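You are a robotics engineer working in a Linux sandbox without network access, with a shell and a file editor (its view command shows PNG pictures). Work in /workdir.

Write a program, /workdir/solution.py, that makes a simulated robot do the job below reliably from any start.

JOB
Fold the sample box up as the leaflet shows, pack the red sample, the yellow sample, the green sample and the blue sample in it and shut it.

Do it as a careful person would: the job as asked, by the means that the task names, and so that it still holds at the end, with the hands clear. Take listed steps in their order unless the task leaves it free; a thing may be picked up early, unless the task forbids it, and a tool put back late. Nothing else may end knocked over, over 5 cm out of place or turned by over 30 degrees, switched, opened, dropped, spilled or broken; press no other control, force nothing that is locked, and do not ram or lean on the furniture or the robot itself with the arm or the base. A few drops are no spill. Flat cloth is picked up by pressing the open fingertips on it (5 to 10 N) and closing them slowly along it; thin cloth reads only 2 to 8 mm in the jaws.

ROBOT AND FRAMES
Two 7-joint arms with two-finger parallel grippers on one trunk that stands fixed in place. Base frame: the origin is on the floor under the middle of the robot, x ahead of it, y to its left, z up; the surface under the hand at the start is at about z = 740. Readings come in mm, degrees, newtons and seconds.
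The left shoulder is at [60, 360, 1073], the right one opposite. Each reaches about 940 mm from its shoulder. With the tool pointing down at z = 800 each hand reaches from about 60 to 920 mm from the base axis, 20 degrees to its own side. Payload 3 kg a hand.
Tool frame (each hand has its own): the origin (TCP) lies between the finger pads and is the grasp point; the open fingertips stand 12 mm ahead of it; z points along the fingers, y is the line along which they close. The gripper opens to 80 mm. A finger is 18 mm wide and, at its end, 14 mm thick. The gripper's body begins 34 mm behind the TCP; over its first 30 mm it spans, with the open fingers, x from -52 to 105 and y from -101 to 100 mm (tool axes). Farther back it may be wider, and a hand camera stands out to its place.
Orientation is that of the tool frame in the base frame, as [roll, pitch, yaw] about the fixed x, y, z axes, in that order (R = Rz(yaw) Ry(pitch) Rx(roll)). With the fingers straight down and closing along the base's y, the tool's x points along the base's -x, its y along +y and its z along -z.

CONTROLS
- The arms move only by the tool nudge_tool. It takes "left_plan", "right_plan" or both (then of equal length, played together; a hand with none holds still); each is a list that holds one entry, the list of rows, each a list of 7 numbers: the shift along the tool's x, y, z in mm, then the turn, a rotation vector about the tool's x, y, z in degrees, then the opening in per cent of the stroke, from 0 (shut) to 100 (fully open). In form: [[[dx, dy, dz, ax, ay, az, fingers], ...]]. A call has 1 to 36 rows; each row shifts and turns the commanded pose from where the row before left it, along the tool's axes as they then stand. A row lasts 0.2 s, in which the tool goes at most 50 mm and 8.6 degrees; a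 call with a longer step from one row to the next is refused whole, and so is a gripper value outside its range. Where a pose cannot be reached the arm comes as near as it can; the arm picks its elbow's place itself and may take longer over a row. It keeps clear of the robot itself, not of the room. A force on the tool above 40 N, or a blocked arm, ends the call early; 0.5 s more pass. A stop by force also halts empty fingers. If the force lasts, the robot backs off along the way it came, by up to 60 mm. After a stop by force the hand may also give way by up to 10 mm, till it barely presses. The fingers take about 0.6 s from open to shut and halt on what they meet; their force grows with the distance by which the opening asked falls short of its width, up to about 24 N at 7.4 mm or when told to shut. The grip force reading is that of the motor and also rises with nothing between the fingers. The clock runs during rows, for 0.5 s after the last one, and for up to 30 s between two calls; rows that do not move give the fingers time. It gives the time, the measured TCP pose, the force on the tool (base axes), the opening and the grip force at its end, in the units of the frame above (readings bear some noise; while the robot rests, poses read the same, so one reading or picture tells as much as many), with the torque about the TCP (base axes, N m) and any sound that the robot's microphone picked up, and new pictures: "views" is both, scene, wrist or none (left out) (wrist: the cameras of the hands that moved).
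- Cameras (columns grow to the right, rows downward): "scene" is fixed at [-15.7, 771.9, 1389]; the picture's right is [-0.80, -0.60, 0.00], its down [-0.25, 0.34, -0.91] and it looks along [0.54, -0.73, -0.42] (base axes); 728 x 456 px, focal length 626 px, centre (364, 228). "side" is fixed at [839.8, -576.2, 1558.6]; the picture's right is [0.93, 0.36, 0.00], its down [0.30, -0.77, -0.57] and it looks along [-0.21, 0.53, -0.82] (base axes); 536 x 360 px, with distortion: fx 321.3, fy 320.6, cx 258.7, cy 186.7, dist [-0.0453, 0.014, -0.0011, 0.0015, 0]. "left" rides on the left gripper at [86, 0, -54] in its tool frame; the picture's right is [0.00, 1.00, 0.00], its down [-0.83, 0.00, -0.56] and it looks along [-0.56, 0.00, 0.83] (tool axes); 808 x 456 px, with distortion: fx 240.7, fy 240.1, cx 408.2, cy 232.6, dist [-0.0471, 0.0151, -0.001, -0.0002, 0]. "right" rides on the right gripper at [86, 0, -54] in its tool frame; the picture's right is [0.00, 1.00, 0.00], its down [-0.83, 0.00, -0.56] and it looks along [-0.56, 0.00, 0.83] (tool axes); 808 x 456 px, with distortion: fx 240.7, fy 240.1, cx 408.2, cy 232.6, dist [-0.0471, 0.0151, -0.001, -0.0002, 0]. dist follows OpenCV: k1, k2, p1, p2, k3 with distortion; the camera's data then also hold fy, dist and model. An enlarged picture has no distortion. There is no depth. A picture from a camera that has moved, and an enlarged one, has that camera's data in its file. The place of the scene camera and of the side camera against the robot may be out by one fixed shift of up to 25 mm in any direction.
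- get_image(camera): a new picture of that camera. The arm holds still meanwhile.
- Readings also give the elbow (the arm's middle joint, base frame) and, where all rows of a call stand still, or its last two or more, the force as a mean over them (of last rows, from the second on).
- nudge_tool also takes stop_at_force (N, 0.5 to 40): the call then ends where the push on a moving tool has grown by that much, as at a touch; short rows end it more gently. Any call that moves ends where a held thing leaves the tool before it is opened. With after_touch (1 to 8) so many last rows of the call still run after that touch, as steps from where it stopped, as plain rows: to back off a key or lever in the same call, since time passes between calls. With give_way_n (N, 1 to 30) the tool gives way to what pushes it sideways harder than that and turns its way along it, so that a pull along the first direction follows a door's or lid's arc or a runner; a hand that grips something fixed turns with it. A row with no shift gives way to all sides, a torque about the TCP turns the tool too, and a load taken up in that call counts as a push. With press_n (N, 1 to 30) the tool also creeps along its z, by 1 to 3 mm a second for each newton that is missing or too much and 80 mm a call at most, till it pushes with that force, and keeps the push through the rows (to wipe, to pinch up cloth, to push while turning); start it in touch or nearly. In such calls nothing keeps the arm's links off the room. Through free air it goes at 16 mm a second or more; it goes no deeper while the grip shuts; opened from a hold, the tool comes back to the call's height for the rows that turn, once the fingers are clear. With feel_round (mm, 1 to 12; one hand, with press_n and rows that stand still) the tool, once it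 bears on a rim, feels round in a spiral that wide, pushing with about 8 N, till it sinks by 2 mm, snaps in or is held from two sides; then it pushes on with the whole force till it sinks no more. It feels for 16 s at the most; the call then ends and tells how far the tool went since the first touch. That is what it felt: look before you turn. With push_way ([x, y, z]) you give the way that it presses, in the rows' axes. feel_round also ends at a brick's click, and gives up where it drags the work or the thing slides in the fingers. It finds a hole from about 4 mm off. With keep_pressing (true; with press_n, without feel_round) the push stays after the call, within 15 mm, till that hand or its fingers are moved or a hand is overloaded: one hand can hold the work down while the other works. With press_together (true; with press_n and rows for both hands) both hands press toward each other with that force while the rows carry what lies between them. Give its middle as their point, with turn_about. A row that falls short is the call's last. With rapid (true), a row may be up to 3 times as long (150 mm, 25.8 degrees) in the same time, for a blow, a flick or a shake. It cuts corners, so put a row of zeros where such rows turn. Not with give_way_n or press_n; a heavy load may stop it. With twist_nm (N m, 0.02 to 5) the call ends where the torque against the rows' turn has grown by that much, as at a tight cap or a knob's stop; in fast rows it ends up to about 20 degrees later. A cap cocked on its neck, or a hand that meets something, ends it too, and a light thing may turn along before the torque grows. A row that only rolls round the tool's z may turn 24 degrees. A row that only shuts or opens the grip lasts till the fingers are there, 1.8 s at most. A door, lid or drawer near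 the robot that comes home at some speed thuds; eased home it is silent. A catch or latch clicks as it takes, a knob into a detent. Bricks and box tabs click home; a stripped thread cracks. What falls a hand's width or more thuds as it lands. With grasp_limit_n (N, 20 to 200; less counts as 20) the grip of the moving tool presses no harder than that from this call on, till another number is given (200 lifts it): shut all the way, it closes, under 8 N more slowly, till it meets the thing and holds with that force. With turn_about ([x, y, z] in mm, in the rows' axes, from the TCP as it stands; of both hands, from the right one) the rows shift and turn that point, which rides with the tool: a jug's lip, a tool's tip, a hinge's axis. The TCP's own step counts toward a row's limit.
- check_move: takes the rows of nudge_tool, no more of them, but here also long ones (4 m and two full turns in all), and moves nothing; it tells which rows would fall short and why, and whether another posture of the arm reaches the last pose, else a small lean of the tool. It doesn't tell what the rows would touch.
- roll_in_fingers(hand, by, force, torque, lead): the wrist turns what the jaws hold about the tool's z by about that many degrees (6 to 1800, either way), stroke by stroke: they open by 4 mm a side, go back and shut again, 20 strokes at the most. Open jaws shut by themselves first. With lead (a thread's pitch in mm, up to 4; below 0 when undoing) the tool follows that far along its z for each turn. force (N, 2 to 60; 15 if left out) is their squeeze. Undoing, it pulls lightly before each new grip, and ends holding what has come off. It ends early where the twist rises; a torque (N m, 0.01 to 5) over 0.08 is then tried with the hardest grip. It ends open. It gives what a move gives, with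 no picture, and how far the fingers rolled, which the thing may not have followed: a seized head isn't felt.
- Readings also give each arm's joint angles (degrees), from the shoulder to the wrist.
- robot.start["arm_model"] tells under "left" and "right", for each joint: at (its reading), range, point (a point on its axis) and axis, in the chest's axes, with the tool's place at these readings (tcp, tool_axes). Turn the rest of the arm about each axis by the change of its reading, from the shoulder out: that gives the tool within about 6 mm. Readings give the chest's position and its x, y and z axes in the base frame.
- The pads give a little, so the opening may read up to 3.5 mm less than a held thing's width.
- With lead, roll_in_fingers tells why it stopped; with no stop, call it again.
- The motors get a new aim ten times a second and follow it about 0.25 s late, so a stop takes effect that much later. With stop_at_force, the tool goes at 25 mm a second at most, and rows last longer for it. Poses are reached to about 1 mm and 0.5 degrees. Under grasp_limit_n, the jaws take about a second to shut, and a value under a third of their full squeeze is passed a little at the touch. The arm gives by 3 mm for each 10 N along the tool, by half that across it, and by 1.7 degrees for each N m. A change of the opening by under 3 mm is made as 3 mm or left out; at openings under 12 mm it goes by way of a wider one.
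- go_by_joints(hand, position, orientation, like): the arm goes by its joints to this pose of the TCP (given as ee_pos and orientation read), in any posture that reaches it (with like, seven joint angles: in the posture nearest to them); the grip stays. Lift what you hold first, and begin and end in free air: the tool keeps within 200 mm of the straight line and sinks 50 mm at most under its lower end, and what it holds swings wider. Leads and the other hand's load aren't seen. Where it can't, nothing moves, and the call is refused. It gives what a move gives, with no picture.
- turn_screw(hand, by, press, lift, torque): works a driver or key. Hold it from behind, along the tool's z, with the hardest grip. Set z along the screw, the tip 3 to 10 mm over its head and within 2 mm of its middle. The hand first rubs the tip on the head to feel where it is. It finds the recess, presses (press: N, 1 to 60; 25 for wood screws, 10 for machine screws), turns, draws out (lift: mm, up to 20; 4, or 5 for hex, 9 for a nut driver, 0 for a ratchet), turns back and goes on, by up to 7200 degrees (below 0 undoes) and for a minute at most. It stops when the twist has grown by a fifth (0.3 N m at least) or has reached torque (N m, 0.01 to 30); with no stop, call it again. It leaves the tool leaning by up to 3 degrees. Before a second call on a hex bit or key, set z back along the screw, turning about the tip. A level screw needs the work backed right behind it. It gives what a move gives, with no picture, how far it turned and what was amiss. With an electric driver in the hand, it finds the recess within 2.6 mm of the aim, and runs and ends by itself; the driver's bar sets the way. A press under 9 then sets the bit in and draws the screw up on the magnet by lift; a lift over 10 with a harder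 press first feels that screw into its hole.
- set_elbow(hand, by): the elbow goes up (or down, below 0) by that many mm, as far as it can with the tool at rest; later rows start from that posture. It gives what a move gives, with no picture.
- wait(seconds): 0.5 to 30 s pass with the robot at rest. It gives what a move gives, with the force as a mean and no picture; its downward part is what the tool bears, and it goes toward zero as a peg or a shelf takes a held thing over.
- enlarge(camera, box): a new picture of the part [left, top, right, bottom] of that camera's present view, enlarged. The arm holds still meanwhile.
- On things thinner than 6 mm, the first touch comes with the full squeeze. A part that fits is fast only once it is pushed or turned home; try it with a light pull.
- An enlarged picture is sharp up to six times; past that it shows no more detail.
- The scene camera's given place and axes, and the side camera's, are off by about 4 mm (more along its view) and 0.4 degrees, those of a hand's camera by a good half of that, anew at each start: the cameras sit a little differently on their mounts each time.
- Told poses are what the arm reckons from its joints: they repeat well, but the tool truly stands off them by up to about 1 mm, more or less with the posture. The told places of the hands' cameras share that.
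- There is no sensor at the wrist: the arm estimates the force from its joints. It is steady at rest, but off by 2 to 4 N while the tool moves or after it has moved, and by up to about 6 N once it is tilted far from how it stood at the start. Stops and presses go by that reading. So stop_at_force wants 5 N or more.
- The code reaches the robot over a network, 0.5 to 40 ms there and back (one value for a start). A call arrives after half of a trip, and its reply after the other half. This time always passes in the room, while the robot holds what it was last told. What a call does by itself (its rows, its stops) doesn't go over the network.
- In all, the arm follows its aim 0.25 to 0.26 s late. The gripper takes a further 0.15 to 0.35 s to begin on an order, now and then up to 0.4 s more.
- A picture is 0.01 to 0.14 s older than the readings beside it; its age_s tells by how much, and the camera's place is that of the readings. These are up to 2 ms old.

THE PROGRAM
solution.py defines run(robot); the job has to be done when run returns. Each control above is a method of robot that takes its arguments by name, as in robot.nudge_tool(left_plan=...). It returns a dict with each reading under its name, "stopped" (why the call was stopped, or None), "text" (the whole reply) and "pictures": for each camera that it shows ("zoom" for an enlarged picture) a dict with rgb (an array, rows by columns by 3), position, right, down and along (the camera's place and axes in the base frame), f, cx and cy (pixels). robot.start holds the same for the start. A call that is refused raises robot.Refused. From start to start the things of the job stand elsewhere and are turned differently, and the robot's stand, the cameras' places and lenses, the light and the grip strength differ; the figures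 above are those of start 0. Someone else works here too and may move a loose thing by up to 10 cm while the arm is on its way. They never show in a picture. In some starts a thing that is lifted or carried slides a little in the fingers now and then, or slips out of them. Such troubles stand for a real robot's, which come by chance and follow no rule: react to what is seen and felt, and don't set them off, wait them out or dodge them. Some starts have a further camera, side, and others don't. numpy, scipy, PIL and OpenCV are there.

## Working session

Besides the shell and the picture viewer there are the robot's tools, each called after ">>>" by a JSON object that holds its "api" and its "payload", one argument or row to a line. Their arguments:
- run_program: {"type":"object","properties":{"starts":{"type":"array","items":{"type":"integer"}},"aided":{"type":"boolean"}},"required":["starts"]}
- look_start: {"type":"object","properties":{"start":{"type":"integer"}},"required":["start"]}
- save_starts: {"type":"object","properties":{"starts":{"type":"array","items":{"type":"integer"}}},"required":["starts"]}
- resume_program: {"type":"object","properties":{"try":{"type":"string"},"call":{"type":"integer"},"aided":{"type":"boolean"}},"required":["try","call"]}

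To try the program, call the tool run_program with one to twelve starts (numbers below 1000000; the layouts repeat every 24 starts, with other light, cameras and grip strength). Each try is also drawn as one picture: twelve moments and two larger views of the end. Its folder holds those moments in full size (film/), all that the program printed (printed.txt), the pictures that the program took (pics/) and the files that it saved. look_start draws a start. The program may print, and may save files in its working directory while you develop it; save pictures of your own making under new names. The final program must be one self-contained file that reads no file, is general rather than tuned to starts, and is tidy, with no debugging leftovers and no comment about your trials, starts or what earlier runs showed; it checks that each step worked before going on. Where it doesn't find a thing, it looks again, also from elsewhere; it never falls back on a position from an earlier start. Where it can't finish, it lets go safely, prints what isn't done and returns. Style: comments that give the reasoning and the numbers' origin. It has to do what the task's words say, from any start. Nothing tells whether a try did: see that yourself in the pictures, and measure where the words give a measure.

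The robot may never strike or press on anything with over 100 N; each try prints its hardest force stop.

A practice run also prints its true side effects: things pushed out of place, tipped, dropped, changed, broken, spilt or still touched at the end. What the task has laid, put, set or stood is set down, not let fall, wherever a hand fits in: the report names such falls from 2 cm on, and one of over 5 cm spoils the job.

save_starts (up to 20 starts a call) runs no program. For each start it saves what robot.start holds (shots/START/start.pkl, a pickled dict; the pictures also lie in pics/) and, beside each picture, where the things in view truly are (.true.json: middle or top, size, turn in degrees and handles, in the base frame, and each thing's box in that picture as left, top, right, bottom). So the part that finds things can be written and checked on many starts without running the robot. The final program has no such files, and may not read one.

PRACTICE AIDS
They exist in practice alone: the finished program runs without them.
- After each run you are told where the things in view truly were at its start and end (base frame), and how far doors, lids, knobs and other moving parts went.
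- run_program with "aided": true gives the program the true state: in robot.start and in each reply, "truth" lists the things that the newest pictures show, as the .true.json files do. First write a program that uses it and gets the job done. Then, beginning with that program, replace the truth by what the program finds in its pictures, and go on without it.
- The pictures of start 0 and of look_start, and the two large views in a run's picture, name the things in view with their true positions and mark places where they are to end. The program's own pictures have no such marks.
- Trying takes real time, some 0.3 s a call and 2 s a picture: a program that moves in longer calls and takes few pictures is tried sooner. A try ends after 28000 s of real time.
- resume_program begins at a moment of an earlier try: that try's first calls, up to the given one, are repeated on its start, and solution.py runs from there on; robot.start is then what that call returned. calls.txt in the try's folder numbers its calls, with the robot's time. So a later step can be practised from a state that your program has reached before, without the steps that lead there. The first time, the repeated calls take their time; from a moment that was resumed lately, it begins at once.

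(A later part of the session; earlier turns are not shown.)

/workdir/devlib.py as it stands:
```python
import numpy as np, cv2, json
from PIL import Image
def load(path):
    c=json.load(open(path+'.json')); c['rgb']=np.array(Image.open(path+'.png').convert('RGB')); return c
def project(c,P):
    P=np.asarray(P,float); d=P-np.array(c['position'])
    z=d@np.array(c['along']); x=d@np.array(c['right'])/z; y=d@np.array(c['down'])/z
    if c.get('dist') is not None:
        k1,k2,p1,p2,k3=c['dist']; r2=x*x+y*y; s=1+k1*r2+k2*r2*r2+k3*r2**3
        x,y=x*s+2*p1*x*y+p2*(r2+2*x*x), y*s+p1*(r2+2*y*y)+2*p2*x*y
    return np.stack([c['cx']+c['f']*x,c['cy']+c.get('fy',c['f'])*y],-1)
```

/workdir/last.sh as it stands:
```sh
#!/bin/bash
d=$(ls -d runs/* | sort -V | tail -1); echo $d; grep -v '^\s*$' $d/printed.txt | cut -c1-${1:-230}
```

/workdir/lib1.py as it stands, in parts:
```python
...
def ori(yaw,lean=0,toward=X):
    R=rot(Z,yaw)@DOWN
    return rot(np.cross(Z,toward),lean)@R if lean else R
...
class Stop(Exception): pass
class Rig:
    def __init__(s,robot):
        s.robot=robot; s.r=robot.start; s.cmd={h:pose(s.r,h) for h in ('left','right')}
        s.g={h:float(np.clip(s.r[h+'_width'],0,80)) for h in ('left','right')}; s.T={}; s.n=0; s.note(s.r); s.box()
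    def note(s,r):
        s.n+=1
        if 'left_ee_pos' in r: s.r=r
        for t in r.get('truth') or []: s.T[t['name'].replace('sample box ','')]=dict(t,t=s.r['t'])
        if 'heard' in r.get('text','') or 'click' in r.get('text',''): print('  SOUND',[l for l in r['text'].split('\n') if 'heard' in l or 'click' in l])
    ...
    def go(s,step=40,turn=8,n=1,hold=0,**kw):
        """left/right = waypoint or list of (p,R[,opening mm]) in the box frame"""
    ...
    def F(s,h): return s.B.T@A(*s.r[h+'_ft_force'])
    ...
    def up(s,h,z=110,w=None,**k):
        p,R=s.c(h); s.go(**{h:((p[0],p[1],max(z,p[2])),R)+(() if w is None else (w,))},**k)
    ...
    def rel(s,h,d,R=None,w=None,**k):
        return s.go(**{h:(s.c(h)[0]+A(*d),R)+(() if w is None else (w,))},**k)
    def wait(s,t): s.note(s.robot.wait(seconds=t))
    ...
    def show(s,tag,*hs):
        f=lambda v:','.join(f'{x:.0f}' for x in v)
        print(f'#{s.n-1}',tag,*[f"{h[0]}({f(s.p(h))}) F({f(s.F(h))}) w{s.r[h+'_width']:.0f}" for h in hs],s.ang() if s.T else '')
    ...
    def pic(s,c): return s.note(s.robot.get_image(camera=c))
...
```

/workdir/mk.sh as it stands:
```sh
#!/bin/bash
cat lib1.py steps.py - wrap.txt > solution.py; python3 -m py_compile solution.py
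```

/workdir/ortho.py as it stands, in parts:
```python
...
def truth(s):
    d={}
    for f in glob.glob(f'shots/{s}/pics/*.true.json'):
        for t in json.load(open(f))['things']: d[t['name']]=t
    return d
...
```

```bash
cd /workdir; ./last.sh 400| sed 's/NBE81 FBE82//' | head; python3 -c "
import cv2,numpy as np,glob
f=sorted(glob.glob('runs/044_start0/pics/*.png'));print(f)
cv2.imwrite('v/t.png',np.hstack([cv2.resize(cv2.imread(x),(808,456)) for x in f[-3:-1]]))"
```

```text
runs/044_start0
#2 30 l(-1,67,100) F(-0,0,-0) w0 NFE86  FW52 WT54 IW63 BW-1 LID1 |611,-165,1 y178 t0
#5 free l(-1,67,100) F(0,1,-0) w0 NS88 FS87 NFE86  FW52 WT54 IW63 BW-1 |611,-165,1 y178 t0
#11 look r(40,40,67) F(1,-0,-0) w80 NS88 FS87 NFE86 FFE85  FW52 WT54 IW63 BW-1 |611,-165,1 y178 t0
['runs/044_start0/pics/200_left.png', 'runs/044_start0/pics/203_left.png', 'runs/044_start0/pics/206_left.png', 'runs/044_start0/pics/212_right.png', 'runs/044_start0/pics/213_zoom.png', 'runs/044_start0/pics/216_right.png']
```

View /workdir/v/t.png

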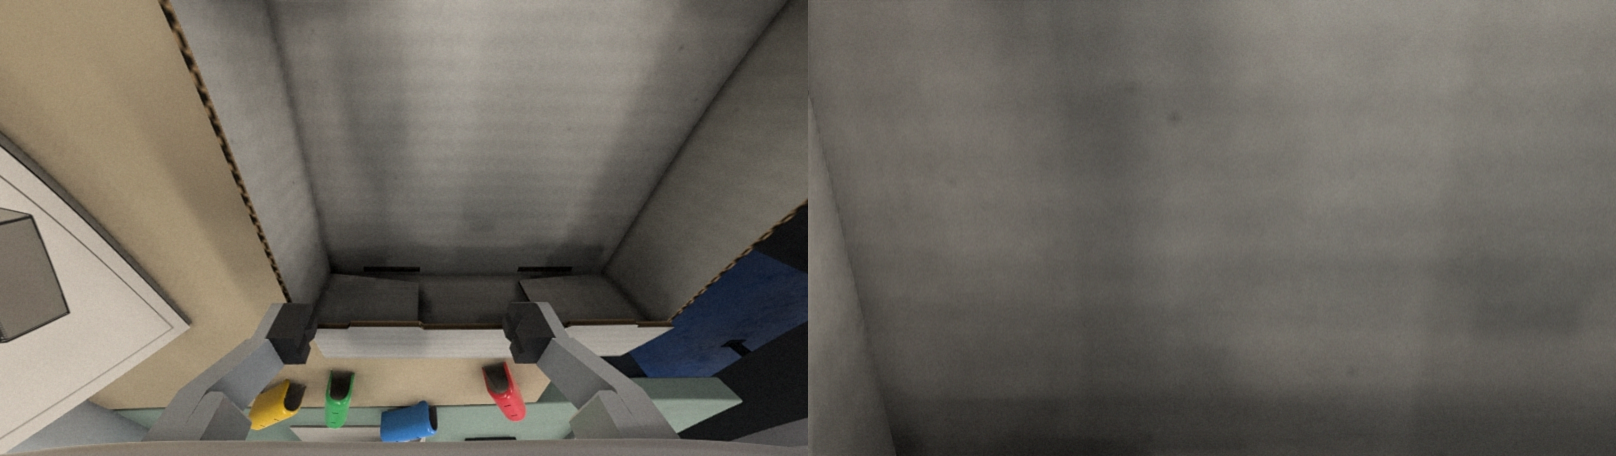

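```bash
cd /workdir
sed -i "s/{v}{s.T\[k\]\['now'\]:.0f}\" for k,v in SH.items() if k in s.T and/{v}{s.T[k]['now']:.{s.dec}f}\" for k,v in SH.items() if (not s.only or v in s.only) and k in s.T and/; s/^class Rig:/class Rig:\n    dec=0; only=None/" lib1.py
./mk.sh <<'E'
def run(robot):
    g=Rig(robot); V=dict(views='wrist'); R=ori(0); g.g['left']=0; g.dec=1; g.only=('FW','WT','IW')
    g.rel('left',(0,0,-5),step=3,hold=10,**V); g.show('down','left')
    for w in (3,6):
        g.go(left=(None,None,w),hold=10,**V); g.show(f'w{w}','left'); print(g.r['left_gripper_force'],g.r['left_width'],g.r['left_ee_pos'])
    for i in range(3):
        g.rel('left',(0,0,-3),step=3,hold=5,**V); g.show(f'{i}','left')
        if g.F('left')[2]>26: break
    g.go(left=(None,None,0),hold=10,**V); g.show(f'w0','left')
    g.go(left=(None,None,9),hold=10,**V); g.show(f'w9','left')
    g.go(left=(None,None,50),hold=3,**V); g.show('open','left'); g.up('left',100,**V); g.show('off','left')
    g.wait(20); g.pic('left'); g.show('later','left')
E
```

```text
(no output)
```

>>> {"api": "resume_program", "payload": {
  "try": "runs/042_start0",
  "call": 142,
  "aided": true
}}

```text
start 0: the program ran to its end; ended at 353 s after 12 calls; force stops 0; side effects: sample box back is still touched; sample box lid is still touched; picture: runs/045_start0/film.png
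truly, at the start (base frame, mm): sample box middle [660.0, -165.0, 741.0], turned 176.0 degrees; red sample middle [561.0, 61.0, 755.0], turned 115.0 degrees; sample box inside top [660.0, -167.0, 743.0], turned 176.0 degrees; yellow sample middle [805.0, 85.0, 755.0], turned 39.0 degrees; green sample middle [733.0, 71.0, 755.0], turned -105.0 degrees; blue sample middle [659.0, 139.0, 755.0], turned -146.0 degrees; sample box back wall middle [653.0, -260.0, 741.0], turned to -0.0 degrees (shut 90.0, open 0.0); sample box right back ear middle [540.0, -251.0, 741.0], turned to 0.0 degrees (shut 90.0, open 0.0); sample box lid middle [647.0, -348.0, 741.0], turned to 0.0 degrees (shut 90.0, open 0.0); sample box right lid wing middle [543.0, -344.0, 741.0], turned to 0.0 degrees (shut 90.0, open 0.0); sample box right side middle [546.0, -158.0, 741.0], turned to 0.0 degrees (shut 90.0, open 0.0); sample box left back ear middle [767.0, -267.0, 741.0], turned to 0.0 degrees (shut 90.0, open 0.0); sample box lid flap middle [641.0, -433.0, 741.0], turned to 0.0 degrees (shut 90.0, open 0.0); sample box left lid wing middle [751.0, -358.0, 741.0], turned to 0.0 degrees (shut 90.0, open 0.0); sample box left side middle [774.0, -173.0, 741.0], turned to 0.0 degrees (shut 90.0, open 0.0); sample box front wall middle [667.0, -71.0, 741.0], turned to -0.0 degrees (shut 90.0, open 0.0)
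truly, at the end (base frame, mm): sample box middle [611.0, -165.0, 742.0], turned 178.0 degrees; red sample middle [561.0, 61.0, 755.0], turned 115.0 degrees; sample box inside top [611.0, -167.0, 743.0], turned 178.0 degrees; yellow sample middle [805.0, 85.0, 755.0], turned 39.0 degrees; green sample middle [733.0, 71.0, 755.0], turned -105.0 degrees; blue sample middle [662.0, 144.0, 755.0], turned -147.0 degrees; sample box back wall middle [607.0, -259.0, 741.0], turned to -0.0 degrees (shut 90.0, open 0.0); sample box wall top middle [614.0, -97.0, 787.0], turned to 78.7 degrees (shut 90.0, open 0.0); sample box lid middle [604.0, -348.0, 741.0], turned to 0.0 degrees (shut 90.0, open 0.0); sample box inner wall middle [614.0, -100.0, 766.0], turned to 100.2 degrees (shut 90.0, open 0.0); sample box front wall middle [614.0, -93.0, 764.0], turned to 89.5 degrees (shut 90.0, open 0.0); sample box right back ear middle [542.0, -234.0, 764.0], turned to 81.1 degrees (shut 90.0, open 0.0); sample box left back ear middle [674.0, -239.0, 764.0], turned to 82.1 degrees (shut 90.0, open 0.0); sample box right front ear middle [551.0, -94.0, 764.0], turned to 89.6 degrees (shut 90.0, open 0.0); sample box right lid wing middle [500.0, -347.0, 742.0], turned to 0.1 degrees (shut 90.0, open 0.0); sample box left lid wing middle [707.0, -355.0, 742.0], turned to 0.1 degrees (shut 90.0, open 0.0)
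truly, parts that move: sample box back wall turns from 90 (shut) to 0 (open) degrees: -0 at the start, -0.5 to 0.7 on the way, -0 at the end; sample box right back ear turns from 90 (shut) to 0 (open) degrees: 0 at the start, 0 to 81.2 on the way, 81.1 at the end; sample box lid turns from 90 (shut) to 0 (open) degrees: 0 at the start, 0 to 0.8 on the way, 0 at the end; sample box right lid wing turns from 90 (shut) to 0 (open) degrees: 0 at the start, 0 to 0.1 on the way, 0.1 at the end; sample box right side turns from 90 (shut) to 0 (open) degrees: 0 at the start, 0 to 91.5 on the way, 90.7 at the end; sample box left back ear turns from 90 (shut) to 0 (open) degrees: 0 at the start, 0 to 82.2 on the way, 82.1 at the end; sample box lid flap turns from 90 (shut) to 0 (open) degrees: 0 at the start, 0 to 0 on the way, 0 at the end; sample box left lid wing turns from 90 (shut) to 0 (open) degrees: 0 at the start, 0 to 0.1 on the way, 0.1 at the end
```

```bash
cd /workdir; ./last.sh 400
```

```text
runs/045_start0
#1 down l(-1,68,16) F(-5,-3,7) w9 FW89.9 WT71.0 IW109.1 |610,-164,1 y178 t0
#2 w3 l(-1,68,16) F(-0,-1,-1) w9 FW89.9 WT71.3 IW108.9 |610,-164,1 y178 t0
23.9 9.3 [611.3, -96.0, 756.3]
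#3 w6 l(-1,68,16) F(0,-1,-2) w9 FW89.9 WT71.3 IW108.8 |610,-164,1 y178 t0
9.4 9.3 [611.3, -96.1, 756.4]
#4 0 l(-1,68,15) F(-6,2,11) w9 FW89.8 WT77.7 IW102.6 |610,-164,0 y178 t0
#5 1 l(-1,68,15) F(-9,4,16) w9 FW89.7 WT78.3 IW102.1 |611,-164,0 y178 t0
#6 2 l(-0,68,15) F(-11,6,22) w9 FW89.6 WT78.9 IW101.5 |611,-165,0 y178 t0
#7 w0 l(-1,68,15) F(-9,4,21) w9 FW89.7 WT78.9 IW101.5 |611,-165,0 y178 t0
#8 w9 l(-0,68,15) F(-1,0,-1) w9 FW89.6 WT78.7 IW101.7 |611,-165,1 y178 t0
#9 open l(-0,67,15) F(-2,0,-0) w49 FW89.5 WT78.7 IW100.2 |611,-165,0 y178 t0
#10 off l(-1,70,100) F(0,1,0) w49 FW89.5 WT78.7 IW100.2 |611,-165,1 y178 t0
#12 later l(-1,70,100) F(0,1,-0) w49 FW89.5 WT78.7 IW100.2 |611,-165,1 y178 t0
```

```bash
cd /workdir
sed -n 1,200p ortho.py | head -40; python3 - <<'E'
import sys; sys.path.insert(0,'/workdir')
from ortho import truth
import numpy as np
for s in range(24):
    T=truth(s); b=T['sample box']; a=np.radians(b['yaw']-180); B=np.array([[np.cos(a),-np.sin(a)],[np.sin(a),np.cos(a)]])
    out=[]
    for c in ('red','yellow','green','blue'):
        t=T.get(c+' sample')
        if not t: out.append('--'); continue
        q=B.T@(np.array(t['centre'][:2])-b['centre'][:2]); y=np.radians(t['yaw'])-a
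        out.append(f"({q[0]:4.0f},{q[1]:3.0f}|{q[1]-36*abs(np.sin(y))-12.5*abs(np.cos(y)):3.0f})")
    print(f"{s:2d} x{b['centre'][0]:.0f} y{b['centre'][1]:4.0f} yaw{(b['yaw'])%360-180:4.0f}",*out)
E
```

```text
import numpy as np, cv2, json, glob, sys
from devlib import *
def truth(s):
    d={}
    for f in glob.glob(f'shots/{s}/pics/*.true.json'):
        for t in json.load(open(f))['things']: d[t['name']]=t
    return d
def ortho(c,x0=400,x1=1100,y0=-700,y1=400,res=2.5,z=740):
    xs=np.arange(x1,x0,-res); ys=np.arange(y1,y0,-res)
    P=np.stack(np.meshgrid(xs,ys,indexing='ij')+(np.full((len(xs),len(ys)),z),),-1) if isinstance(np.meshgrid(xs,ys),tuple) else np.stack(np.meshgrid(xs,ys,indexing='ij')+[np.full((len(xs),len(ys)),z)],-1)
    q=project(c,P).astype(np.float32)
    d=(P-np.array(c['position'])); zz=d@np.array(c['along']); r=np.linalg.norm(d,axis=-1)
    im=cv2.remap(c['rgb'],q[...,0],q[...,1],cv2.INTER_LINEAR)
    im[zz<0.35*r]=0
    return im
if __name__=='__main__':
    tiles=[]
    for s in map(int,sys.argv[1:]):
        f=glob.glob(f'shots/{s}/pics/*_right.png')[0][:-4]
        im=ortho(load(f)).copy()
        for x in range(400,1100,100): cv2.line(im,(0,int((1100-x)/2.5)),(8,int((1100-x)/2.5)),(255,0,0)); cv2.putText(im,str(x),(8,int((1100-x)/2.5)+4),0,0.35,(255,0,0))
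        cv2.putText(im,str(s),(400,20),0,0.6,(255,0,0),2)
        cv2.line(im,(160,270),(160,280),(255,0,0),2)
        tiles.append(im)
    while len(tiles)%4: tiles.append(tiles[0]*0)
    cv2.imwrite('v/o.png',np.vstack([np.hstack(tiles[i:i+4]) for i in range(0,len(tiles),4)])[...,::-1])
 0 x660 y-165 yaw  -4 (-115,219|181) ( 127,260|226) (  56,241|203) ( -22,303|271)
 1 x636 y-224 yaw  10 ( -53,286|248) ( 128,249|231) (  45,233|195) ( 150,311|286)
 2 x629 y-302 yaw  16 (  16,320|282) (  25,214|195) ( 185,137|100) ( 271,149|126)
 3 x643 y-192 yaw -24 (-149,143|117) (  25,233|196) ( -21,322|291) (-151,222|194)
 4 x725 y-115 yaw  13 ( -69,244|206) (  93,238|201) ( -19,340|302) ( 255,230|203)
 5 x679 y-192 yaw  10 ( 180,158|128) (  95,239|213) ( 113,339|315) ( 210,251|213)
 6 x663 y-309 yaw -15 (-205,296|267) (-116,310|284) (-182,185|147) ( -85,223|194)
 7 x676 y-297 yaw -25 (-190,175|138) (-155,269|231) ( -18,345|307) (  16,247|222)
 8 x650 y-245 yaw  11 (  75,333|318) ( -14,237|206) ( 145,207|175) ( 271,238|207)
 9 x703 y-107 yaw  -6 (  15,240|209) ( -72,338|313) (-159,213|186) (  92,247|210)
10 x651 y-215 yaw  -4 ( -80,267|230) (-124,166|128) (  24,306|288) (  35,239|215)
11 x699 y -31 yaw -15 (-152,186|148) ( -73,204|166) ( 160,240|213) (  -1,248|223)
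12 x665 y-275 yaw  -2 (-103,213|175) ( 225,146|116) ( -37,231|193) (  66,241|204)
13 x686 y-272 yaw -11 (-102,234|197) (  39,229|191) ( 115,193|155) ( -36,308|270)
14 x630 y-238 yaw  -8 (-104,351|314) ( 106,226|207) (  89,290|255) (  -9,293|257)
15 x685 y-258 yaw -10 (-133,228|191) (-191,187|149) ( -17,263|246) (  76,300|287)
16 x714 y-124 yaw   1 (-156,257|243) ( 183,179|141) (-169,151|115) ( 124,190|152)
17 x708 y-108 yaw   1 ( -92,232|199) (  44,300|262) (  30,216|189) ( 129,192|155)
18 x658 y-235 yaw  12 (  -9,279|250) ( 233,262|226) (  58,353|315) (  87,214|199)
19 x735 y-197 yaw   1 ( -52,258|222) (-135,300|262) ( 100,217|179) (  53,313|276)
20 x707 y-303 yaw  -4 (-155,183|162) (  93,240|217) ( -77,268|247) (  22,339|308)
21 x618 y-189 yaw   7 ( -28,264|227) ( 138,211|188) (  66,279|241) ( 227,297|280)
22 x701 y -83 yaw   2 ( -16,253|216) (-118,325|292) (-135,196|158) (  93,214|192)
23 x671 y-198 yaw   6 ( 110,368|332) (  28,293|255) ( -47,380|345) (  79,212|192)
```

```bash
cd /workdir; ls; cat lib1.py
```

```text
__pycache__
devlib.py
last.sh
lib0.py
lib1.py
mk.sh
ortho.py
pics
runs
shots
solution.py
start0
steps.py
tools_list.py
v
wrap.txt
import numpy as np, cv2, json
from scipy.spatial.transform import Rotation as Rot
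np.set_printoptions(precision=1,suppress=True,linewidth=200)
def A(*x): return np.array(x,float)
def unit(v): v=np.asarray(v,float); return v/np.linalg.norm(v)
def rot(axis,deg): return Rot.from_rotvec(unit(axis)*np.radians(deg)).as_matrix()
def cs(d): return np.cos(np.radians(d)),np.sin(np.radians(d))
def frame(z,x=None,y=None):
    z=unit(z)
    if x is not None:
        x=unit(np.asarray(x,float)-z*np.dot(x,z)); y=np.cross(z,x)
    else:
        y=unit(np.asarray(y,float)-z*np.dot(y,z)); x=np.cross(y,z)
    return np.stack([x,y,z],1)
X,Y,Z=np.eye(3)
DOWN=np.diag([-1.,1,-1])
def pose(r,h):
    return np.array(r[h+'_ee_pos'],float), Rot.from_euler('xyz',r[h+'_orientation'],degrees=True).as_matrix()
def ori(yaw,lean=0,toward=X):
    R=rot(Z,yaw)@DOWN
    return rot(np.cross(Z,toward),lean)@R if lean else R
YAW_MID={'left':-88,'right':68}
def split(h,R):
    b=-R[:,2]; ax=np.cross(Z,b); n=np.linalg.norm(ax)
    sw=ax/n*np.arctan2(n,b[2]) if n>1e-9 else np.zeros(3)
    T=Rot.from_rotvec(-sw).as_matrix()@R@DOWN
    y=np.degrees(np.arctan2(T[1,0],T[0,0]))
    return sw,(y-YAW_MID[h]+180)%360-180+YAW_MID[h]
def between(h,a,b,f):
    (s0,y0),(s1,y1)=split(h,a[1]),split(h,b[1])
    return a[0]+(b[0]-a[0])*f, Rot.from_rotvec(s0+(s1-s0)*f).as_matrix()@rot(Z,y0+(y1-y0)*f)@DOWN
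def nrows(h,a,b,step,turn):
    (s0,y0),(s1,y1)=split(h,a[1]),split(h,b[1])
    return int(max(1,np.ceil(np.linalg.norm(b[0]-a[0])/step),np.ceil((np.degrees(np.linalg.norm(s1-s0))+abs(y1-y0))/turn)))
def row(a,b,g): return [float(x) for x in (*(a[1].T@(b[0]-a[0])),*Rot.from_matrix(a[1].T@b[1]).as_rotvec(degrees=True),g)]
# panel: parent, point on hinge (u,v), outward
PAN={'NS':(None,(-91.5,0),(-1,0)),'FS':(None,(91.5,0),(1,0)),
 'NFE':('NS',(0,68.5),(0,1)),'FFE':('FS',(0,68.5),(0,1)),'NBE':('NS',(0,-68.5),(0,-1)),'FBE':('FS',(0,-68.5),(0,-1)),
 'FW':(None,(0,71.5),(0,1)),'WT':('FW',(0,117),(0,1)),'IW':('WT',(0,123),(0,1)),
 'BW':(None,(0,-71.5),(0,-1)),'LID':('BW',(0,-117.2),(0,-1)),'FL':('LID',(0,-249.7),(0,-1)),
 'NW':('LID',(-87.5,0),(-1,0)),'FWG':('LID',(87.5,0),(1,0))}
def panel(n,ang):
    if n is None: return np.eye(3),A(0,0,1.5)
    par,H,o=PAN[n]; Rp,tp=panel(par,ang); H=A(*H,0); R=rot(np.cross(A(*o,0),Z),ang.get(n,0))
    return Rp@R,tp+Rp@(H-R@H)
SH={'right side':'NS','left side':'FS','right front ear':'NFE','left front ear':'FFE','right back ear':'NBE','left back ear':'FBE','front wall':'FW','wall top':'WT','inner wall':'IW','back wall':'BW','lid':'LID','lid flap':'FL','right lid wing':'NW','left lid wing':'FWG'}
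class Stop(Exception): pass
class Rig:
    dec=0; only=None
    def __init__(s,robot):
        s.robot=robot; s.r=robot.start; s.cmd={h:pose(s.r,h) for h in ('left','right')}
        s.g={h:float(np.clip(s.r[h+'_width'],0,80)) for h in ('left','right')}; s.T={}; s.n=0; s.note(s.r); s.box()
    def note(s,r):
        s.n+=1
        if 'left_ee_pos' in r: s.r=r
        for t in r.get('truth') or []: s.T[t['name'].replace('sample box ','')]=dict(t,t=s.r['t'])
        if 'heard' in r.get('text','') or 'click' in r.get('text',''): print('  SOUND',[l for l in r['text'].split('\n') if 'heard' in l or 'click' in l])
        return r
    def go(s,step=40,turn=8,n=1,hold=0,**kw):
        """left/right = waypoint or list of (p,R[,opening mm]) in the box frame"""
        W={h:kw.pop(h) for h in ('left','right') if h in kw}
        W={h:(w if isinstance(w,list) else [w]) for h,w in W.items()}
        m=max(len(w) for w in W.values()); rows={h:[] for h in W}; cur={h:s.cmd[h] for h in W}
        for i in range(m):
            tg={}; g0=dict(s.g)
            for h,w in W.items():
                q=w[min(i,len(w)-1)]
                if len(q)>2: s.g[h]=float(q[2])
                tg[h]=(cur[h][0] if q[0] is None else s.P(*q[0]),cur[h][1] if q[1] is None else s.B@q[1])
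            k=max([n]+[nrows(h,cur[h],tg[h],step,turn) for h in W])
            for h in W:
                ps=[between(h,cur[h],tg[h],j/k) for j in range(k+1)]
                rows[h]+=[row(a,b,s.g[h]/.8) for a,b in zip(ps,ps[1:])]; cur[h]=tg[h]
        for h in W: rows[h]+=[[0.]*6+[s.g[h]/.8]]*hold
        N=len(rows[h]); views=kw.pop('views',None)
        for a in range(0,N,36):
            k2=dict(kw)
            if views and a+36>=N: k2['views']=views
            r=s.note(s.robot.nudge_tool(**{h+'_plan':[rows[h][a:a+36]] for h in W},**k2))
            ex=[l for l in r['text'].split('\n') if not l.startswith(('t:','left_','right_','chest','stops so','left joints','right joints','heard','truth')) and l.strip()]
            if ex and not r['stopped']: print('  TXT',ex)
            if r['stopped']: break
        for h in W:
            p,R=pose(r,h)
            if r['stopped'] or 'press_n' in kw or 'give_way_n' in kw: s.cmd[h]=(p,R)
            else:
                s.cmd[h]=cur[h]
                e=np.linalg.norm(p-cur[h][0]); ea=np.degrees(np.linalg.norm(Rot.from_matrix(R.T@cur[h][1]).as_rotvec()))
                if e>20 or ea>4: raise Stop(f'off {h} {e:.0f} {ea:.0f}')
        if r['stopped'] and 'left the tool' in r['stopped']: print('  (left the tool)')
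        elif r['stopped'] and 'stop_at_force' not in kw: s.show('STOP',*W); raise Stop(r['stopped'])
        return r
    def F(s,h): return s.B.T@A(*s.r[h+'_ft_force'])
    def p(s,h): return s.B.T@(pose(s.r,h)[0]-s.C)
    def c(s,h): return s.B.T@(s.cmd[h][0]-s.C), s.B.T@s.cmd[h][1]
    def up(s,h,z=110,w=None,**k):
        p,R=s.c(h); s.go(**{h:((p[0],p[1],max(z,p[2])),R)+(() if w is None else (w,))},**k)
    def hop(s,h,p,R,w,z=110,slow=15,**k):
        q,Q=s.c(h); z=max(z,p[2])
        s.go(**{h:[((q[0],q[1],max(z,q[2])),Q),((p[0],p[1],z),R,w),((p[0],p[1],min(z,p[2]+slow)),R,w)]},**k)
        s.sync(h); s.go(**{h:(p,R,w)},step=5)
    def sync(s,*hs):
        for h in hs: s.cmd[h]=pose(s.r,h)
    def way(s,h,d): return [float(x) for x in s.c(h)[1].T@unit(d)]
    def press(s,h,N,**k):
        s.go(**{h:(None,None)},hold=4,press_n=N,keep_pressing=True,push_way=s.way(h,-Z),**k)
    def rel(s,h,d,R=None,w=None,**k):
        return s.go(**{h:(s.c(h)[0]+A(*d),R)+(() if w is None else (w,))},**k)
    def wait(s,t): s.note(s.robot.wait(seconds=t))
    def angs(s): return {v:s.T[k]['now'] for k,v in SH.items() if k in s.T}
    def ang(s):
        b=s.T['sample box']
        return ' '.join(f"{v}{s.T[k]['now']:.{s.dec}f}" for k,v in SH.items() if (not s.only or v in s.only) and k in s.T and s.T[k]['t']==s.r['t'] and abs(s.T[k]['now'])>0.5)+f" |{b['centre'][0]:.0f},{b['centre'][1]:.0f},{b['centre'][2]-741:.0f} y{b['yaw']:.0f} t{b['tilt']}"
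    def show(s,tag,*hs):
        f=lambda v:','.join(f'{x:.0f}' for x in v)
        print(f'#{s.n-1}',tag,*[f"{h[0]}({f(s.p(h))}) F({f(s.F(h))}) w{s.r[h+'_width']:.0f}" for h in hs],s.ang() if s.T else '')
    def box(s):
        b=s.T['sample box']; s.B=rot(Z,b['yaw']-180); s.C=A(b['centre'][0],b['centre'][1],740)
    def P(s,u,v,z): return s.C+s.B@A(u,v,z)
    def pic(s,c): return s.note(s.robot.get_image(camera=c))
    def zoom(s,c,box): return s.note(s.robot.enlarge(camera=c,box=box))
    def snap(s,c='side',half=230,at=(0,0,20)):
        k=s.robot.start['pictures'].get(c) if s.robot.start.get('pictures') else None
        K={'side':([839.8,-576.2,1558.6],[.93,.36,0],[.3,-.77,-.57],[-.21,.53,-.82],321,259,187),'scene':([-15.7,771.9,1389],[-.8,-.6,0],[-.25,.34,-.91],[.54,-.73,-.42],626,364,228)}[c]
        d=s.P(*at)-K[0]; z=d@K[3]; x=K[5]+K[4]*(d@K[1])/z; y=K[6]+K[4]*(d@K[2])/z; w=half*K[4]/z
        s.zoom(c,[int(x-w),int(y-.65*w),int(x+w),int(y+.65*w)])
    def park(s,h):
        sg=1 if h=='left' else -1
        s.up(h,150); s.go(**{h:(s.B.T@(A(450,sg*400,980)-s.C),s.B.T@DOWN)}); s.sync(h)
```

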